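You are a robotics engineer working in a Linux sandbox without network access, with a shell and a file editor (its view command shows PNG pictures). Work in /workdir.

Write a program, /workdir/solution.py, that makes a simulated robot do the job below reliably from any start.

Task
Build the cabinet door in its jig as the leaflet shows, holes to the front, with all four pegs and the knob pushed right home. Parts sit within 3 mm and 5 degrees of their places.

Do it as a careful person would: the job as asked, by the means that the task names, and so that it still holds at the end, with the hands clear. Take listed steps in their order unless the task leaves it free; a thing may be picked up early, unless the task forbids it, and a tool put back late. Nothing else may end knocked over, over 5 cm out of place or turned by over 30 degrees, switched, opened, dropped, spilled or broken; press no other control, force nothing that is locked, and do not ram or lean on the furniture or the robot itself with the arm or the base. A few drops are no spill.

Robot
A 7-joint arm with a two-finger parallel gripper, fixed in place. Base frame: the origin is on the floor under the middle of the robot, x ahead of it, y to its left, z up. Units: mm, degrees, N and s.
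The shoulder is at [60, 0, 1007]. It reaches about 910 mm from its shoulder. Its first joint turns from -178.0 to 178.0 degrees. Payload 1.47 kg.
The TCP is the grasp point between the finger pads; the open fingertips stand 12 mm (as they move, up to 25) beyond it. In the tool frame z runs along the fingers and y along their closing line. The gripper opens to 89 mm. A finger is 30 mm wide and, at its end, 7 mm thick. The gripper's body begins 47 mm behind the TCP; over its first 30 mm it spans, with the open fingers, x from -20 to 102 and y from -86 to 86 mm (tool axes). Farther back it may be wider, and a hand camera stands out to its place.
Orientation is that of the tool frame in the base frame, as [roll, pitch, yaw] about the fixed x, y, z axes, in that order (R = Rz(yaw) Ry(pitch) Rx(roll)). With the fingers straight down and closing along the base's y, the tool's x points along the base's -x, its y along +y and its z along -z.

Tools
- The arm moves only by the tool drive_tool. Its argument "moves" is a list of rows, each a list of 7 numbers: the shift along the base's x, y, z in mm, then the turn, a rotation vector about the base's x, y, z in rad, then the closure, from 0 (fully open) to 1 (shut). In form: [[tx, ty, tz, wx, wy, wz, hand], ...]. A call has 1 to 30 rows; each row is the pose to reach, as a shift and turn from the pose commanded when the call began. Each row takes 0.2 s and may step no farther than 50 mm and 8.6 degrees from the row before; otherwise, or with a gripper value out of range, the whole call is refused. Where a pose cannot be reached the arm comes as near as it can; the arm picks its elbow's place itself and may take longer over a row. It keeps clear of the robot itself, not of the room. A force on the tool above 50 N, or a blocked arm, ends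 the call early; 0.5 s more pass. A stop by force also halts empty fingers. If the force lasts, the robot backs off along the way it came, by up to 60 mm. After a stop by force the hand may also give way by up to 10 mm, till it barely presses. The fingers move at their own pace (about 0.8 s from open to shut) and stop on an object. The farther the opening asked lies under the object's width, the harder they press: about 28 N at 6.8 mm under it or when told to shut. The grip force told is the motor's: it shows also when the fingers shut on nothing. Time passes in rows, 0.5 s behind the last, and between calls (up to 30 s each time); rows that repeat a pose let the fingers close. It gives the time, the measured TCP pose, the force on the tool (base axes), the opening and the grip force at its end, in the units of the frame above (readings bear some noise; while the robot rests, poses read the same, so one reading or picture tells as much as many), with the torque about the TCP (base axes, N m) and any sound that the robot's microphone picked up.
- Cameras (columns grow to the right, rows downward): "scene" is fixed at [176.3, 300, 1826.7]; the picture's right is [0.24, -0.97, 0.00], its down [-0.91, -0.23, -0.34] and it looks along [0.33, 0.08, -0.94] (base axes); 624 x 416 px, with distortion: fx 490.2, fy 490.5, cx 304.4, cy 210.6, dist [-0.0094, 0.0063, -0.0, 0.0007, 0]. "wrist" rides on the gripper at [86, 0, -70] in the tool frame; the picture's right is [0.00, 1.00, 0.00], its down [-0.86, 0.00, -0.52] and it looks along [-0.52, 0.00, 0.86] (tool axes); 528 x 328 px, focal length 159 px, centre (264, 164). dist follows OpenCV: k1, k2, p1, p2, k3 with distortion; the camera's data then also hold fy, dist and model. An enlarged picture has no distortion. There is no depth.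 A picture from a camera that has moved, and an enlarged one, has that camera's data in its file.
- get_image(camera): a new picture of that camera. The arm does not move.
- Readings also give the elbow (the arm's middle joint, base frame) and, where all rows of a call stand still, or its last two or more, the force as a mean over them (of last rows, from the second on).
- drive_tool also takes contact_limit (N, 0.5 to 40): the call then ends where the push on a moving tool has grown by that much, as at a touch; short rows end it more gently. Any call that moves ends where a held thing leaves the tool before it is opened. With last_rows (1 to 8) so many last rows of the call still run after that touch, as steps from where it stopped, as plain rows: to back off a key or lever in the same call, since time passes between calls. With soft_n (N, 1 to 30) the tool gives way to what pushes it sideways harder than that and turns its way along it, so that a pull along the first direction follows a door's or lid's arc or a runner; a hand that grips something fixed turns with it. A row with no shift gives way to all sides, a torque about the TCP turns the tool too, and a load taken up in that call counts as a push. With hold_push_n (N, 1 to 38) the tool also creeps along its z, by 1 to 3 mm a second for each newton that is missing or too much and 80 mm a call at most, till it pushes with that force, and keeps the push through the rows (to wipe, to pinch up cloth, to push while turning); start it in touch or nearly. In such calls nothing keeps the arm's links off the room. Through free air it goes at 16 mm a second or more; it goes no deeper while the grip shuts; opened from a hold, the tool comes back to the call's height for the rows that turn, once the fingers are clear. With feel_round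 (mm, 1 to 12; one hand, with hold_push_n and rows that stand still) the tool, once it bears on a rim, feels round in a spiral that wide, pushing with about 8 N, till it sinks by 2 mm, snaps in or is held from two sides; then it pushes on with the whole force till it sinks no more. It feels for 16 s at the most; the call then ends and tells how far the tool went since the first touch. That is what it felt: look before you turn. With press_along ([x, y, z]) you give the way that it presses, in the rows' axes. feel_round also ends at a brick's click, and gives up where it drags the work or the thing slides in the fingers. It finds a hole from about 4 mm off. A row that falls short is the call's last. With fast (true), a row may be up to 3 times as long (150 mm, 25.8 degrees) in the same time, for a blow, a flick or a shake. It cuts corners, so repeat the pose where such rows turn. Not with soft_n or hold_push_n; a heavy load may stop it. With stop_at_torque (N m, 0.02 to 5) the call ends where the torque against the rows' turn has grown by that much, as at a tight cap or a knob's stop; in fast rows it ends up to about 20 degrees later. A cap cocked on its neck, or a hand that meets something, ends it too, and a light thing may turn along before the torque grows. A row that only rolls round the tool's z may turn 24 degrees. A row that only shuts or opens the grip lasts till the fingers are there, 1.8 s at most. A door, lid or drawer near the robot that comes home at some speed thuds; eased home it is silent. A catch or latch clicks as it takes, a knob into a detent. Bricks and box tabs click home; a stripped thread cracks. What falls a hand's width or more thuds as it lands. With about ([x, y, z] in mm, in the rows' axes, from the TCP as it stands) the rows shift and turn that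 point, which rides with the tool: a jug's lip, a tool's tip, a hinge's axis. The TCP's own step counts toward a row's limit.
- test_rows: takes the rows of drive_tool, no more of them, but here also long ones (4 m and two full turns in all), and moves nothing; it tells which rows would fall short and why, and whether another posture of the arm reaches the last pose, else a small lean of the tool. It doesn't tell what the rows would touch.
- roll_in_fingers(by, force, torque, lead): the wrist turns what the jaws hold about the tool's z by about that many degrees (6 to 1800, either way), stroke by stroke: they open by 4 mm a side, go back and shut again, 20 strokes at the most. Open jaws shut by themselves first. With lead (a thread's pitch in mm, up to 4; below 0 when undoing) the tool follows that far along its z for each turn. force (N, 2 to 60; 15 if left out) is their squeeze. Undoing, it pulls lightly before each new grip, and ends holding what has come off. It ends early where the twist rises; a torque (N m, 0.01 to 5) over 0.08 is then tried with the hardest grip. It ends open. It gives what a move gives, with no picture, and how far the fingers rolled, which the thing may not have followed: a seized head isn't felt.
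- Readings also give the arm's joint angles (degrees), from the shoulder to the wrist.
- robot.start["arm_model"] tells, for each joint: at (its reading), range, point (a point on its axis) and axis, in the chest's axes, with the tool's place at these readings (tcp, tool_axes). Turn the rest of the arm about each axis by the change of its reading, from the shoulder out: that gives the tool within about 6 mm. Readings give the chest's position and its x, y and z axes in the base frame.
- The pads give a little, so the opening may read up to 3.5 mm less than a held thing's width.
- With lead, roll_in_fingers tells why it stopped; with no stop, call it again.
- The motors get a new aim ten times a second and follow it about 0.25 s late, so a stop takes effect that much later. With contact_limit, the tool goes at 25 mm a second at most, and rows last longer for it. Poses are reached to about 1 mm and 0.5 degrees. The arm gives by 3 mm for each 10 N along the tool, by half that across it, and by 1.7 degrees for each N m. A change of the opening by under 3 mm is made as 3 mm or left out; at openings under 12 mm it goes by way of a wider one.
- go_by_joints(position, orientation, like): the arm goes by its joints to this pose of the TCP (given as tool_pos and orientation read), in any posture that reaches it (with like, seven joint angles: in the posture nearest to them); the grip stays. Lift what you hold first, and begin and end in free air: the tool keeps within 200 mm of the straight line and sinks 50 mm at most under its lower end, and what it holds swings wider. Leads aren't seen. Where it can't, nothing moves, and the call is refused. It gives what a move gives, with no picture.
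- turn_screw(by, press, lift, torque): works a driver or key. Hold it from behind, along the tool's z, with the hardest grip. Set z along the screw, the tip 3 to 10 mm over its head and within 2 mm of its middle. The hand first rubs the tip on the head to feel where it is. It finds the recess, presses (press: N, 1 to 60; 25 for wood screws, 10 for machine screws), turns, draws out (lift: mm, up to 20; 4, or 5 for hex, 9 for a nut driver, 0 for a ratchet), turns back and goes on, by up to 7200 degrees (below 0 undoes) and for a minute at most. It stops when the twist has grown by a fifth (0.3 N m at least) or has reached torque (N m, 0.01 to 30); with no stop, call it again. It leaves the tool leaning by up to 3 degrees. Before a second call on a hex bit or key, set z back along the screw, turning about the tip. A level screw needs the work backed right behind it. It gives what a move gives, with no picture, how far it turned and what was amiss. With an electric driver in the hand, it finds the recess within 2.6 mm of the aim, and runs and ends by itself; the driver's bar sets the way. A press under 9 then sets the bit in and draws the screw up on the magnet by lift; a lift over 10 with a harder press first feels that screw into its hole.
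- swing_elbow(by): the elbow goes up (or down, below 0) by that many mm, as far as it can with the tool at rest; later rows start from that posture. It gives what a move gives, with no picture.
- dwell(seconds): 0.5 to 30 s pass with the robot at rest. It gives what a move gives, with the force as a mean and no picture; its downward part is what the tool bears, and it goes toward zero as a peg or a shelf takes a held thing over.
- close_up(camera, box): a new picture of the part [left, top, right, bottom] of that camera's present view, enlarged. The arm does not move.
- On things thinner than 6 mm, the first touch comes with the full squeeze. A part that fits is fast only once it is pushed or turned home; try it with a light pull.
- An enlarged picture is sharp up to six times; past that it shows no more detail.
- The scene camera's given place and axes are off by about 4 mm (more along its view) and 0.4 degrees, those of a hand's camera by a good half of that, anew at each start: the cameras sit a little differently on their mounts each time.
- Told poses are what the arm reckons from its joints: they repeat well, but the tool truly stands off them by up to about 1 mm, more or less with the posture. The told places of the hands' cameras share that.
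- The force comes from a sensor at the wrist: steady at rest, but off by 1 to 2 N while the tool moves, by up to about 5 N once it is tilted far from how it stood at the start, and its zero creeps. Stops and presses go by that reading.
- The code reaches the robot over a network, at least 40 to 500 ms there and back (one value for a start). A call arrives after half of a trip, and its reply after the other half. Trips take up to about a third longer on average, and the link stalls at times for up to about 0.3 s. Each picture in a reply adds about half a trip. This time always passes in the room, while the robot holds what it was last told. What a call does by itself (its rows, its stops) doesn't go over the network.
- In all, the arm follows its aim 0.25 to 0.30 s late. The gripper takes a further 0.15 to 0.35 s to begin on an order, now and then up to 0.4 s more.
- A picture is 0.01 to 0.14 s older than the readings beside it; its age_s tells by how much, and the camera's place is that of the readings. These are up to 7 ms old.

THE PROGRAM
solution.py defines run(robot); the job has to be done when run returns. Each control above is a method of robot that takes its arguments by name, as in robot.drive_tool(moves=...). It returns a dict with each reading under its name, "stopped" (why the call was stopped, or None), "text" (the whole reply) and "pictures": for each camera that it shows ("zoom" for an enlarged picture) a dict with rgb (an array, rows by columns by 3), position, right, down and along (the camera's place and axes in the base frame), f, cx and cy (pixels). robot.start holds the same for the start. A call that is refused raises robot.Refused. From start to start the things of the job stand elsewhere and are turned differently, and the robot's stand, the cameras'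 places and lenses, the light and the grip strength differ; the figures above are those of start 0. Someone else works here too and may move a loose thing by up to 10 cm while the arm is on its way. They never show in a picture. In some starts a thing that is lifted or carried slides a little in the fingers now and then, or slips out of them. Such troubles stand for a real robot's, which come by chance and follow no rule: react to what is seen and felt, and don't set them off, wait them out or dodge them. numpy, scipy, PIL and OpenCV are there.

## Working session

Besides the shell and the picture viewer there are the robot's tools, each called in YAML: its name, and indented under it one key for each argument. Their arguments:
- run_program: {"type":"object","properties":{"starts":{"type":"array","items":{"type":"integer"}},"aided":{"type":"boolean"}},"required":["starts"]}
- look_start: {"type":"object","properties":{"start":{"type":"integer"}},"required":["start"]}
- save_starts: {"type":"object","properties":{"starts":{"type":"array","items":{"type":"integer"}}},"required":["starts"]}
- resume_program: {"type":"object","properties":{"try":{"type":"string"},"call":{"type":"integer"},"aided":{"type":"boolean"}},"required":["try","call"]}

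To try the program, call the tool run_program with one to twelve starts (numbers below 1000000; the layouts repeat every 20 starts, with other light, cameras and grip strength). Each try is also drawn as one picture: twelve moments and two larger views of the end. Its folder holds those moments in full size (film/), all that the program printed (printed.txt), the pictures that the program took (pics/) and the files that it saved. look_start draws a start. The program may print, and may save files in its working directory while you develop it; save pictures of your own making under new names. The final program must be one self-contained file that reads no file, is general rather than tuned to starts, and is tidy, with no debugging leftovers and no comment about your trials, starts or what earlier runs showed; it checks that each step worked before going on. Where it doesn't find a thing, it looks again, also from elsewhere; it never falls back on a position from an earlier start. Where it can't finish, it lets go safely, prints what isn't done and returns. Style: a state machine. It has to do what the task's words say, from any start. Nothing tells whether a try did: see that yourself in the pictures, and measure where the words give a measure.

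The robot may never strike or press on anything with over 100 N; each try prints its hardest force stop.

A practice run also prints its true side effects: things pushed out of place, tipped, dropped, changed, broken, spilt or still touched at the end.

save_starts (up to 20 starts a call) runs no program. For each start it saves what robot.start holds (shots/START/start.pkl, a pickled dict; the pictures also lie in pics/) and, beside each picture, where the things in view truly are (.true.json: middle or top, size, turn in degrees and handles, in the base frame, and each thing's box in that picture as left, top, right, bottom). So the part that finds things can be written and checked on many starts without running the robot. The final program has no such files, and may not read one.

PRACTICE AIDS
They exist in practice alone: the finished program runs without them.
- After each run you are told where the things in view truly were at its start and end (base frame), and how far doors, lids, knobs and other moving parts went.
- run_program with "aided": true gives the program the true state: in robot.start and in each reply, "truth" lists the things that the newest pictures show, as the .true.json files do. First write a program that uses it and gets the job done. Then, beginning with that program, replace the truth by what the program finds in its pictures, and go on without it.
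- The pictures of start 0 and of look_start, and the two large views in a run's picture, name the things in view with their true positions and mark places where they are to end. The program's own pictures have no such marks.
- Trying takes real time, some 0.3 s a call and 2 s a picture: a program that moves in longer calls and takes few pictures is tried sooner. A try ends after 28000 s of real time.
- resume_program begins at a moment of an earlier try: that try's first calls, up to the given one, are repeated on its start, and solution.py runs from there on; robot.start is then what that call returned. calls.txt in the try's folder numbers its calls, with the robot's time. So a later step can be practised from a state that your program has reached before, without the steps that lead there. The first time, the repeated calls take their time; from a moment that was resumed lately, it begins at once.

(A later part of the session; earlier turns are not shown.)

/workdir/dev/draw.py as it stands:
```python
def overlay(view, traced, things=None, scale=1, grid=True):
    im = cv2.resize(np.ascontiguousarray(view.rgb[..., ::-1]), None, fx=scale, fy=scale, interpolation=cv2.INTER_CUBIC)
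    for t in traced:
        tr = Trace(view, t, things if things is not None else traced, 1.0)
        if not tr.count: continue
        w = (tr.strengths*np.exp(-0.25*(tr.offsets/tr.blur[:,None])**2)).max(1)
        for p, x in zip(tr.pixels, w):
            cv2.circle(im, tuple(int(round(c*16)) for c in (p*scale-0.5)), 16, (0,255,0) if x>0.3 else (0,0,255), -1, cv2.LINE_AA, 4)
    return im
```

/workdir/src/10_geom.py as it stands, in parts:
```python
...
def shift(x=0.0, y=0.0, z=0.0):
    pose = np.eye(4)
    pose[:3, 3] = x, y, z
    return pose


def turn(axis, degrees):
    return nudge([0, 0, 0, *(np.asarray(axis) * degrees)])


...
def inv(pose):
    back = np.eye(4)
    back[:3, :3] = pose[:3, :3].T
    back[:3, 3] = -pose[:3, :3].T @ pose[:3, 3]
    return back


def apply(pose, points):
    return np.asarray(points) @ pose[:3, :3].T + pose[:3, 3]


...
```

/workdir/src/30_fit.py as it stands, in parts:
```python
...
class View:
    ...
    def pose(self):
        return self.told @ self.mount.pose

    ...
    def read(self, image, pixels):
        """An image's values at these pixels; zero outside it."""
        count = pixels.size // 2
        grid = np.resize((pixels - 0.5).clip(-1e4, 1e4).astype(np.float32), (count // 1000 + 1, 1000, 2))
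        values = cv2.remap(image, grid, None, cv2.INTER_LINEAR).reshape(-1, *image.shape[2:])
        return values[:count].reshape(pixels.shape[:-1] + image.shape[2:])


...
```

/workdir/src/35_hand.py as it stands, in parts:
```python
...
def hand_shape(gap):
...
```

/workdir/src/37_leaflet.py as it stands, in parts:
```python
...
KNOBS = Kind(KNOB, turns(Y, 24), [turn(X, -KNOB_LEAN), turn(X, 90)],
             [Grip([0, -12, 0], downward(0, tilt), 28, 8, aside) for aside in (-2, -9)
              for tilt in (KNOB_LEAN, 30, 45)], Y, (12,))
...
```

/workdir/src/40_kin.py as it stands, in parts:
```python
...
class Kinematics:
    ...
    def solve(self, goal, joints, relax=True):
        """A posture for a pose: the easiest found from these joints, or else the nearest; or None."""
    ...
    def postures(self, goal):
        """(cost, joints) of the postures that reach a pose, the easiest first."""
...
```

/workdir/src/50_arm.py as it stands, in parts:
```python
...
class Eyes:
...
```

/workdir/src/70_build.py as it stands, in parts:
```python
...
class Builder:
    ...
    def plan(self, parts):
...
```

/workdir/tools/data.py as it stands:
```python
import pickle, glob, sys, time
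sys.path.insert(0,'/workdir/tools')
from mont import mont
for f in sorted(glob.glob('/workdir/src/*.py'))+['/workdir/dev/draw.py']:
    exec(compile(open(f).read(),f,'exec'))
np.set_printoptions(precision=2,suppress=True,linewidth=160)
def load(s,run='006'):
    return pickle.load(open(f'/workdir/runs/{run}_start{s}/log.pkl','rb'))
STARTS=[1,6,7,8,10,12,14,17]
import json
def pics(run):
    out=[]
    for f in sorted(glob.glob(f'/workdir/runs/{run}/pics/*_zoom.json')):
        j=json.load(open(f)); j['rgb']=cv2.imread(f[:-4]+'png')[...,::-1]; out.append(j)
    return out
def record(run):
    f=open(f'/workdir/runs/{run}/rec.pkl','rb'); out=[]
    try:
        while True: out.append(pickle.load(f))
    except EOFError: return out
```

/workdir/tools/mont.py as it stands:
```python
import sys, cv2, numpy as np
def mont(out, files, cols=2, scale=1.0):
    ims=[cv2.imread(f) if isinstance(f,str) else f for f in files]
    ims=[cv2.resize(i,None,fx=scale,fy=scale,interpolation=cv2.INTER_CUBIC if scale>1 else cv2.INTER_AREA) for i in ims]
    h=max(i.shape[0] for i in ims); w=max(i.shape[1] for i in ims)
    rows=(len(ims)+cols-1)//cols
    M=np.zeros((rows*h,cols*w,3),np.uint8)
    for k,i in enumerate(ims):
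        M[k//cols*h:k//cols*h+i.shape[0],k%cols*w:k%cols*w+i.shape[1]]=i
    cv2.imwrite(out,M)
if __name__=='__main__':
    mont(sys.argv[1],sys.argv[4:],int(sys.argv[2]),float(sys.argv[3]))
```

View /workdir/runs/012_start8/film.png

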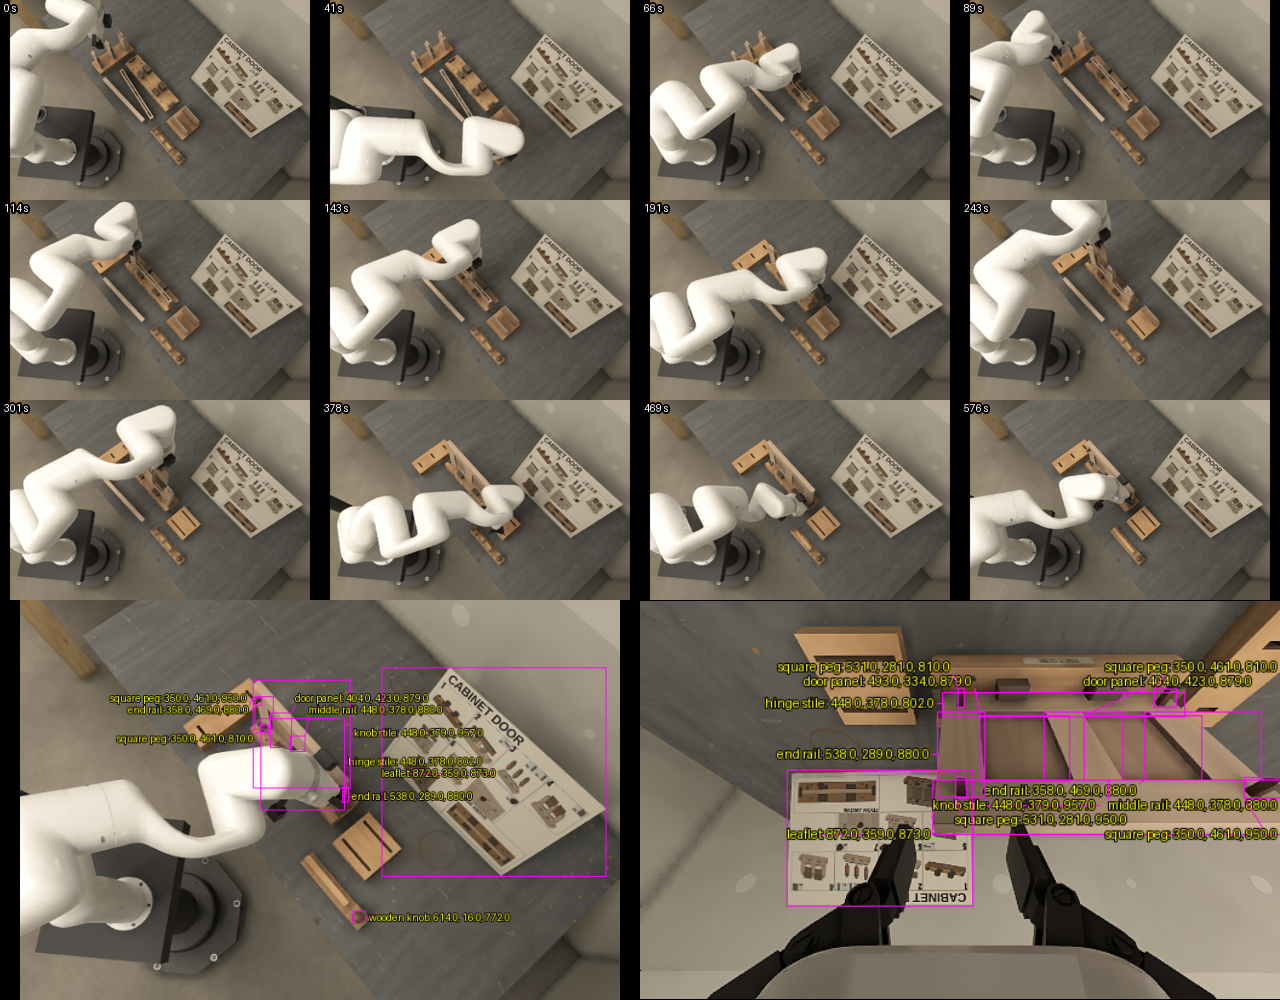

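```bash
cd /workdir && cat >> tools/data.py <<'EOF'
class EndOfRecord(BaseException): pass
class Replay:
    class Refused(Exception): pass
    def __init__(self,run):
        r=record(run); self.start=r[0]; self.calls=r[1:]; self.k=0
    def __getattr__(self,name):
        def f(**a):
            if self.k>=len(self.calls): raise EndOfRecord()
            c,_,reply=self.calls[self.k]; self.k+=1
            assert c==name,(self.k,c,name)
            return reply
        return f
EOF
cat > /tmp/a.py <<'EOF'
exec(open('/workdir/tools/data.py').read())
b=Builder(Replay('012_start8')); st=b.find_jig
try:
    while st: st=st()
except Trouble as t: print(t)
part,grip,gap=b.plan(b.bench.loose); J=b.bench.jig.pose
g=part.pose@grip.pose@shift(z=-60); print(inv(J)@g, b.arm.kinematics.postures(g), b.arm.joints, b.arm.kinematics.low,b.arm.kinematics.high)
fin=b.arm.kinematics.postures(g)[0][1]
for h in range(0,400,50): print(h,b.arm.kinematics.solve(shift(z=h)@g,fin,False),b.arm.kinematics.solve(shift(z=h)@b.arm.aim,b.arm.joints,False))
EOF
python3 /tmp/a.py
```

```text
there is no free way
[[  0.18  -0.97   0.18 360.11]
 [ -0.69  -0.25  -0.68 -88.72]
 [  0.71  -0.    -0.71 100.32]
 [  0.     0.     0.     1.  ]] [(np.float64(17.475242004858917), array([ 20.26,  64.43,  -4.76,  43.61, -25.41, 105.91, 138.03]))] [ 24.7  -7.9   3.3 125.3  11.9  39.  155.7] [-175. -116. -175.   23. -175.  -95. -175.] [175. 118. 175. 181. 175. 178. 175.]
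0 [ 20.32  64.79  -4.94  42.98 -25.29 106.19 137.87] [ 24.76  -8.21   3.22 125.6   11.94  39.1  155.61]
50 [ 21.07  63.72  -6.92  37.26 -24.87 112.15 134.18] [ 23.27 -10.04   4.18 119.18  10.88  47.28 157.08]
100 [ 24.64  68.72 -27.52  22.78 -10.1  120.19 124.77] [ 22.12 -10.46   4.84 111.47  10.12  55.36 158.31]
150 None [ 21.21  -9.51   5.36 102.34   9.48  63.47 159.49]
200 None [ 19.88  -7.09   6.4   91.47   8.95  71.85 160.66]
250 None [ 18.8   -2.84   7.56  78.06   8.17  80.91 162.11]
300 None [ 18.56   4.52   8.87  59.7    6.67  91.83 164.15]
350 None None
```

```bash
cd /workdir && cat > /tmp/a.py <<'EOF'
exec(open('/workdir/tools/data.py').read())
d=load(8); k=Kinematics(d['start']); J=d['J']
p=J@shift(372.5,-140,32.5)@turn(X,-90)
g=KNOBS.grips[2]
for S in KNOBS.symmetries[::2]:
    q=p@S@g.pose; print((inv(J)@q)[:3,2],[(round(c),j.round()) for c,j in k.postures(q)])
for g in KNOBS.grips[:3]: print(k.postures(J@shift(70,-40,222)@g.pose))
EOF
python3 /tmp/a.py
```

```text
[-0.   -0.71 -0.71] [(16, array([ 14.,  68.,  -4.,  44., -20., 107., 147.]))]
[-0.35 -0.61 -0.71] []
[-0.61 -0.35 -0.71] []
[-0.71  0.   -0.71] [(15, array([ -12.,   65.,    4.,   49.,   22.,  104., -146.]))]
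[-0.61  0.35 -0.71] [(19, array([ -18.,   46.,    5.,   85.,   36.,   77., -136.]))]
[-0.35  0.61 -0.71] [(27, array([ -19.,   32.,    6.,  110.,   56.,   54., -130.]))]
[-0.    0.71 -0.71] [(41, array([ -10.,   23.,    4.,  125.,   88.,   33., -131.])), (45, array([-15.,  41.,  -9., 110., -95., -46.,  41.]))]
[ 0.35  0.61 -0.71] [(17, array([-13.,  29.,   3., 140., -29., -34.,   6.])), (63, array([  10.,   21.,   -8.,  126.,  137.,   16., -145.]))]
[ 0.61  0.35 -0.71] [(20, array([ 19.,  29.,  -4., 139.,  37., -34.,  -8.])), (60, array([  -4.,   21.,    5.,  126., -131.,   17.,  143.]))]
[ 0.71  0.   -0.71] [(39, array([ 15.,  24.,  -4., 124., -84.,  35., 131.])), (47, array([ 17.,  43.,  10., 106.,  98., -49., -43.]))]
[ 0.61 -0.35 -0.71] [(26, array([ 22.,  33.,  -6., 108., -53.,  56., 130.]))]
[ 0.35 -0.61 -0.71] [(18, array([ 21.,  48.,  -5.,  81., -34.,  80., 137.]))]
[(np.float64(37.350498925297735), array([ 18.03,  -8.36,  16.26, 129.71,   8.65,  41.23, 163.68])), (np.float64(78.48214610819299), array([ 120.03,  -40.31,  -73.37,  126.51,  -48.21,   55.96, -155.53]))]
[(np.float64(18.067327515711735), array([ 26.42, -13.71,   8.81, 141.53,  17.64,  23.25, 156.02])), (np.float64(70.54042097348882), array([  98.78,  -29.39,  -62.99,  139.51,  -42.41,   29.76, -159.98]))]
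[(np.float64(26.520754398872448), array([ 53.24, -15.5 , -11.3 , 150.68,  46.71,  -0.44, 129.3 ])), (np.float64(57.342454747330876), array([  75.88,  -19.58,  -49.92,  151.23,  -44.89,   -1.45, -157.71]))]
```

```bash
cd /workdir/runs/012_start8; python3 ../../tools/mont.py ../../v/a.png 2 0.8 m009.jpg m016.jpg m021.jpg m024.jpg m027.jpg m038.jpg
```

```text
(no output)
```

View /workdir/v/a.png

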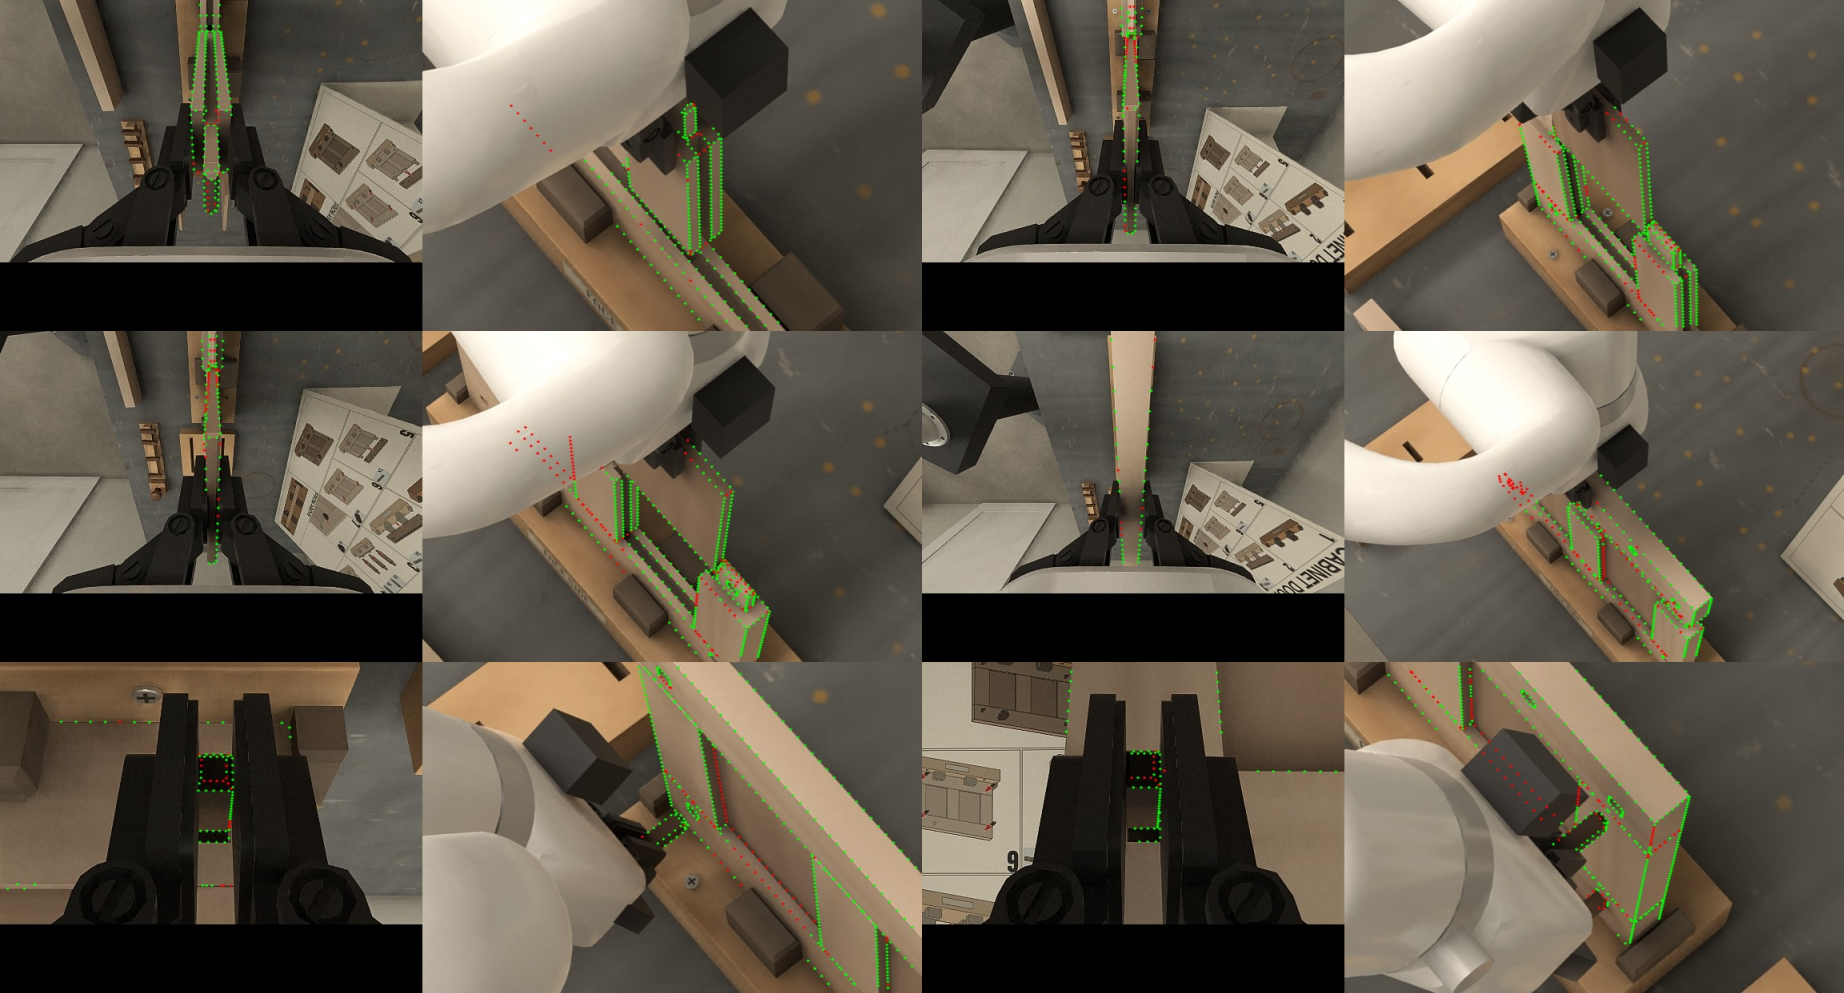

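```bash
cd /workdir && cat > /tmp/a.py <<'EOF'
exec(open('/workdir/tools/data.py').read())
b=Builder(Replay('012_start8')); st=b.find_jig
L=[]
_l=Eyes.look
def look(self,c,*a,**k):
    v=_l(self,c,*a,**k)
    if c=='scene': L.append((v,self.arm.pose,self.arm.gap,self.arm.joints))
    return v
Eyes.look=look
try:
    while st: st=st()
except Trouble as t: print(t)
pickle.dump([(v.rgb,v.pose,v.focal,v.centre,p,g,j) for v,p,g,j in L],open('/tmp/scene.pkl','wb'))
EOF
python3 /tmp/a.py; cat > /tmp/b.py <<'EOF'
exec(open('/workdir/tools/data.py').read())
L=pickle.load(open('/tmp/scene.pkl','rb')); ims=[]
for rgb,pose,f,c,p,g,j in [L[k] for k in (1,2,4,6,9,13,17,20,23)]:
    im=np.ascontiguousarray(rgb[...,::-1])
    for e in hand_shape(round(g)).edges:
        l=apply(inv(pose)@p,e); q=l[:,:2]/l[:,2:]*f+c
        cv2.line(im,tuple(q[0].astype(int)),tuple(q[1].astype(int)),(0,200,0),1,cv2.LINE_AA)
    ims.append(im)
mont('/workdir/v/a.png',ims,3,0.9)
EOF
python3 /tmp/b.py
```

```text
there is no free way
```

View /workdir/v/a.png

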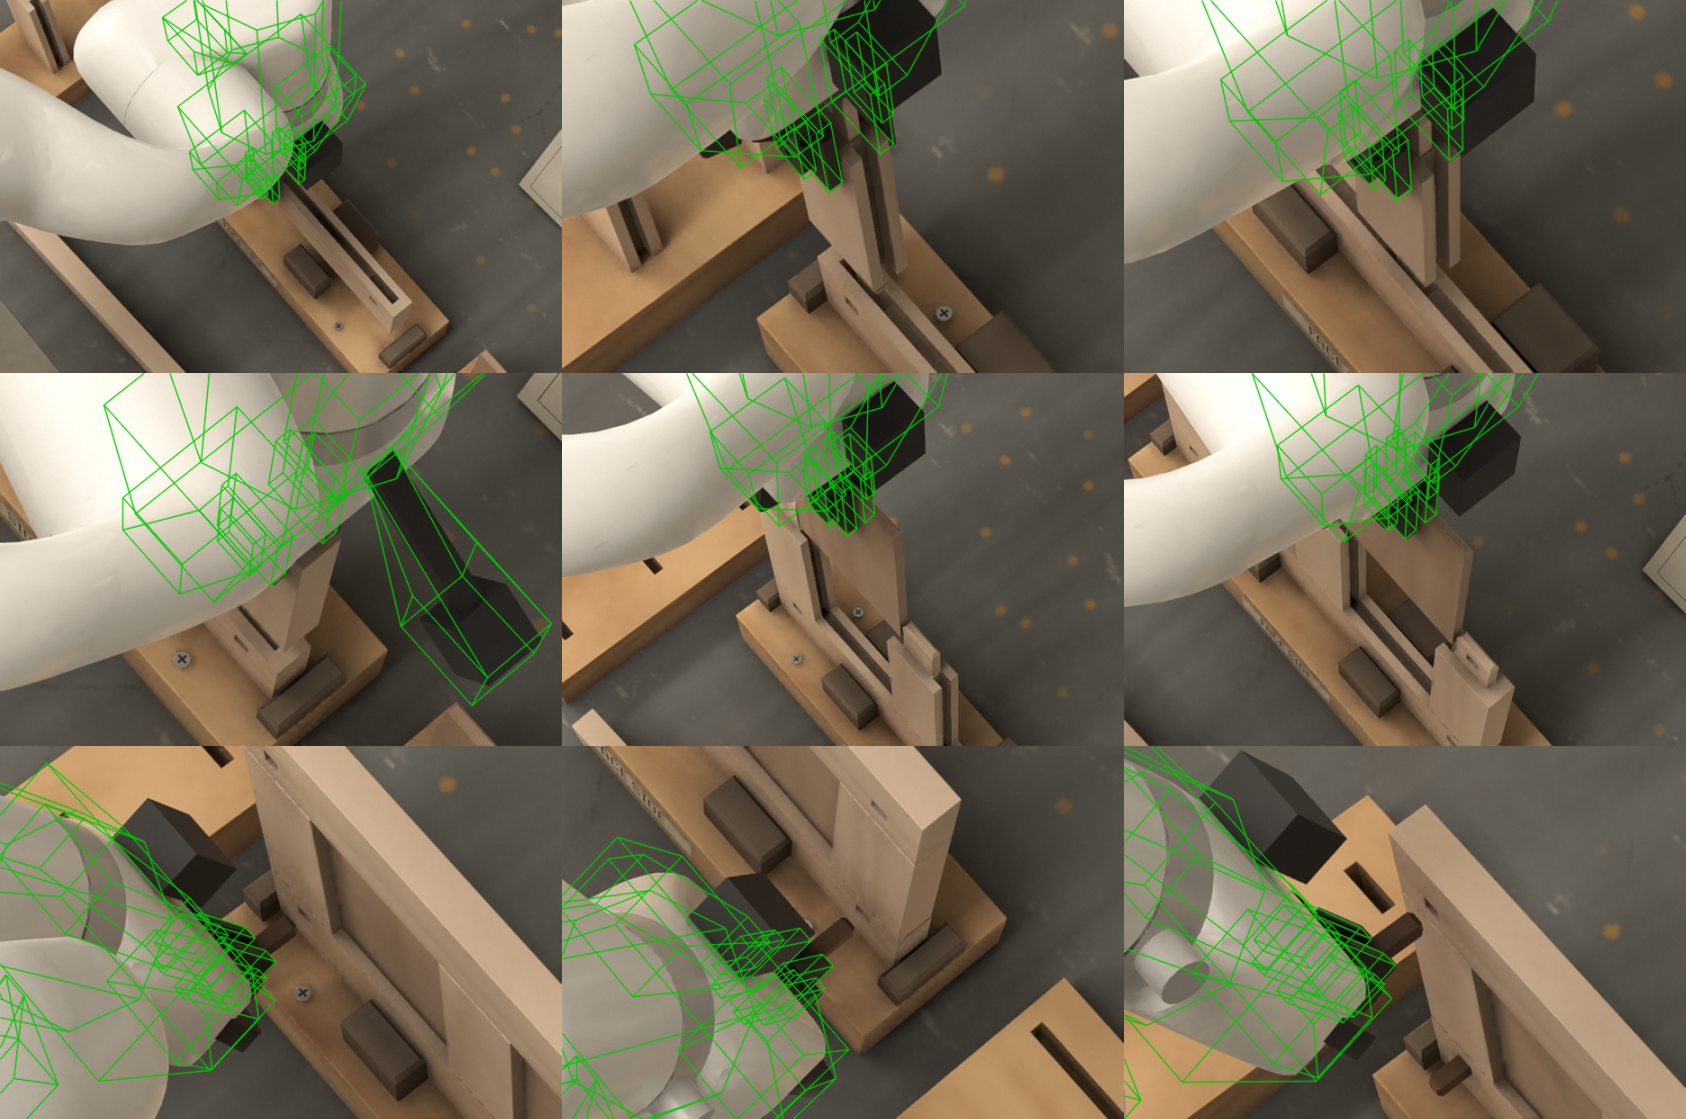

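```bash
cd /workdir && ls -la . src dev tools && wc -l src/* && cat mk.sh
```

```text
.:
total 108
drwxr-xr-x 10 agent agent  4096 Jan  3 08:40 .
drwxr-xr-x 22 root  root   4096 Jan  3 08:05 ..
drwxr-xr-x  2 agent agent  4096 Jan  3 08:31 dev
-rwxr-xr-x  1 agent agent   271 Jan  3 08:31 mk.sh
drwxr-xr-x  2 agent agent  4096 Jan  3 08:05 pics
drwxr-xr-x 22 agent agent  4096 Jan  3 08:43 runs
drwxr-xr-x 22 agent agent  4096 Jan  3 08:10 shots
-rw-r--r--  1 agent agent 58480 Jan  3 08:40 solution.py
drwxr-xr-x  2 agent agent  4096 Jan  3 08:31 src
drwxr-xr-x  3 agent agent  4096 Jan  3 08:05 start0
drwxr-xr-x  2 agent agent  4096 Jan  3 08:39 tools
drwxr-xr-x  2 agent agent  4096 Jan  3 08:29 v

dev:
total 36
drwxr-xr-x  2 agent agent 4096 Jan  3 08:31 .
drwxr-xr-x 10 agent agent 4096 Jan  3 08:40 ..
-rw-r--r--  1 agent agent  577 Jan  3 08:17 draw.py
-rw-r--r--  1 agent agent 1782 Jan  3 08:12 e1.py
-rw-r--r--  1 agent agent 3239 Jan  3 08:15 e2.py
-rw-r--r--  1 agent agent 2535 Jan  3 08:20 e3.py
-rw-r--r--  1 agent agent 2193 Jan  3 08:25 e4.py
-rw-r--r--  1 agent agent 1992 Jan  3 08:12 explore_lib.py
-rw-r--r--  1 agent agent 3853 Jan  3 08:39 trace.py

src:
total 80
drwxr-xr-x  2 agent agent 4096 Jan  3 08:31 .
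drwxr-xr-x 10 agent agent 4096 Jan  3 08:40 ..
-rw-r--r--  1 agent agent 1705 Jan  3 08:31 10_geom.py
-rw-r--r--  1 agent agent 5897 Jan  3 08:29 20_solids.py
-rw-r--r--  1 agent agent 3632 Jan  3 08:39 25_kit.py
-rw-r--r--  1 agent agent 9955 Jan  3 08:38 30_fit.py
-rw-r--r--  1 agent agent 4137 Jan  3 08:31 32_spot.py
-rw-r--r--  1 agent agent 1499 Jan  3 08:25 35_hand.py
-rw-r--r--  1 agent agent 3364 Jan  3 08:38 37_leaflet.py
-rw-r--r--  1 agent agent 3346 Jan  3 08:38 40_kin.py
-rw-r--r--  1 agent agent 6948 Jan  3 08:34 50_arm.py
-rw-r--r--  1 agent agent 5667 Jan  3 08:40 60_bench.py
-rw-r--r--  1 agent agent 7900 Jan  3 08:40 70_build.py

tools:
total 32
drwxr-xr-x  2 agent agent 4096 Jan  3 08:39 .
drwxr-xr-x 10 agent agent 4096 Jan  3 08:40 ..
-rw-r--r--  1 agent agent 1202 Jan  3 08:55 data.py
-rw-r--r--  1 agent agent  147 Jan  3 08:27 ed.py
-rw-r--r--  1 agent agent  624 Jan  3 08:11 mont.py
-rw-r--r--  1 agent agent 3117 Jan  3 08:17 shapefit.py
-rw-r--r--  1 agent agent 1208 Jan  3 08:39 test_survey.py
-rw-r--r--  1 agent agent  569 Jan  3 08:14 tri.py
   71 src/10_geom.py
  140 src/20_solids.py
   74 src/25_kit.py
  195 src/30_fit.py
   75 src/32_spot.py
   33 src/35_hand.py
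   73 src/37_leaflet.py
   65 src/40_kin.py
  145 src/50_arm.py
  120 src/60_bench.py
  164 src/70_build.py
 1155 total
#!/bin/sh
# ./mk.sh dev [extra files] -> traced build; ./mk.sh -> final build
cd /workdir
if [ "$1" = dev ]; then shift; cat src/*.py dev/draw.py dev/trace.py "$@" > solution.py; else cat src/*.py > solution.py; fi
python3 -m py_compile solution.py && rm -rf __pycache__
```

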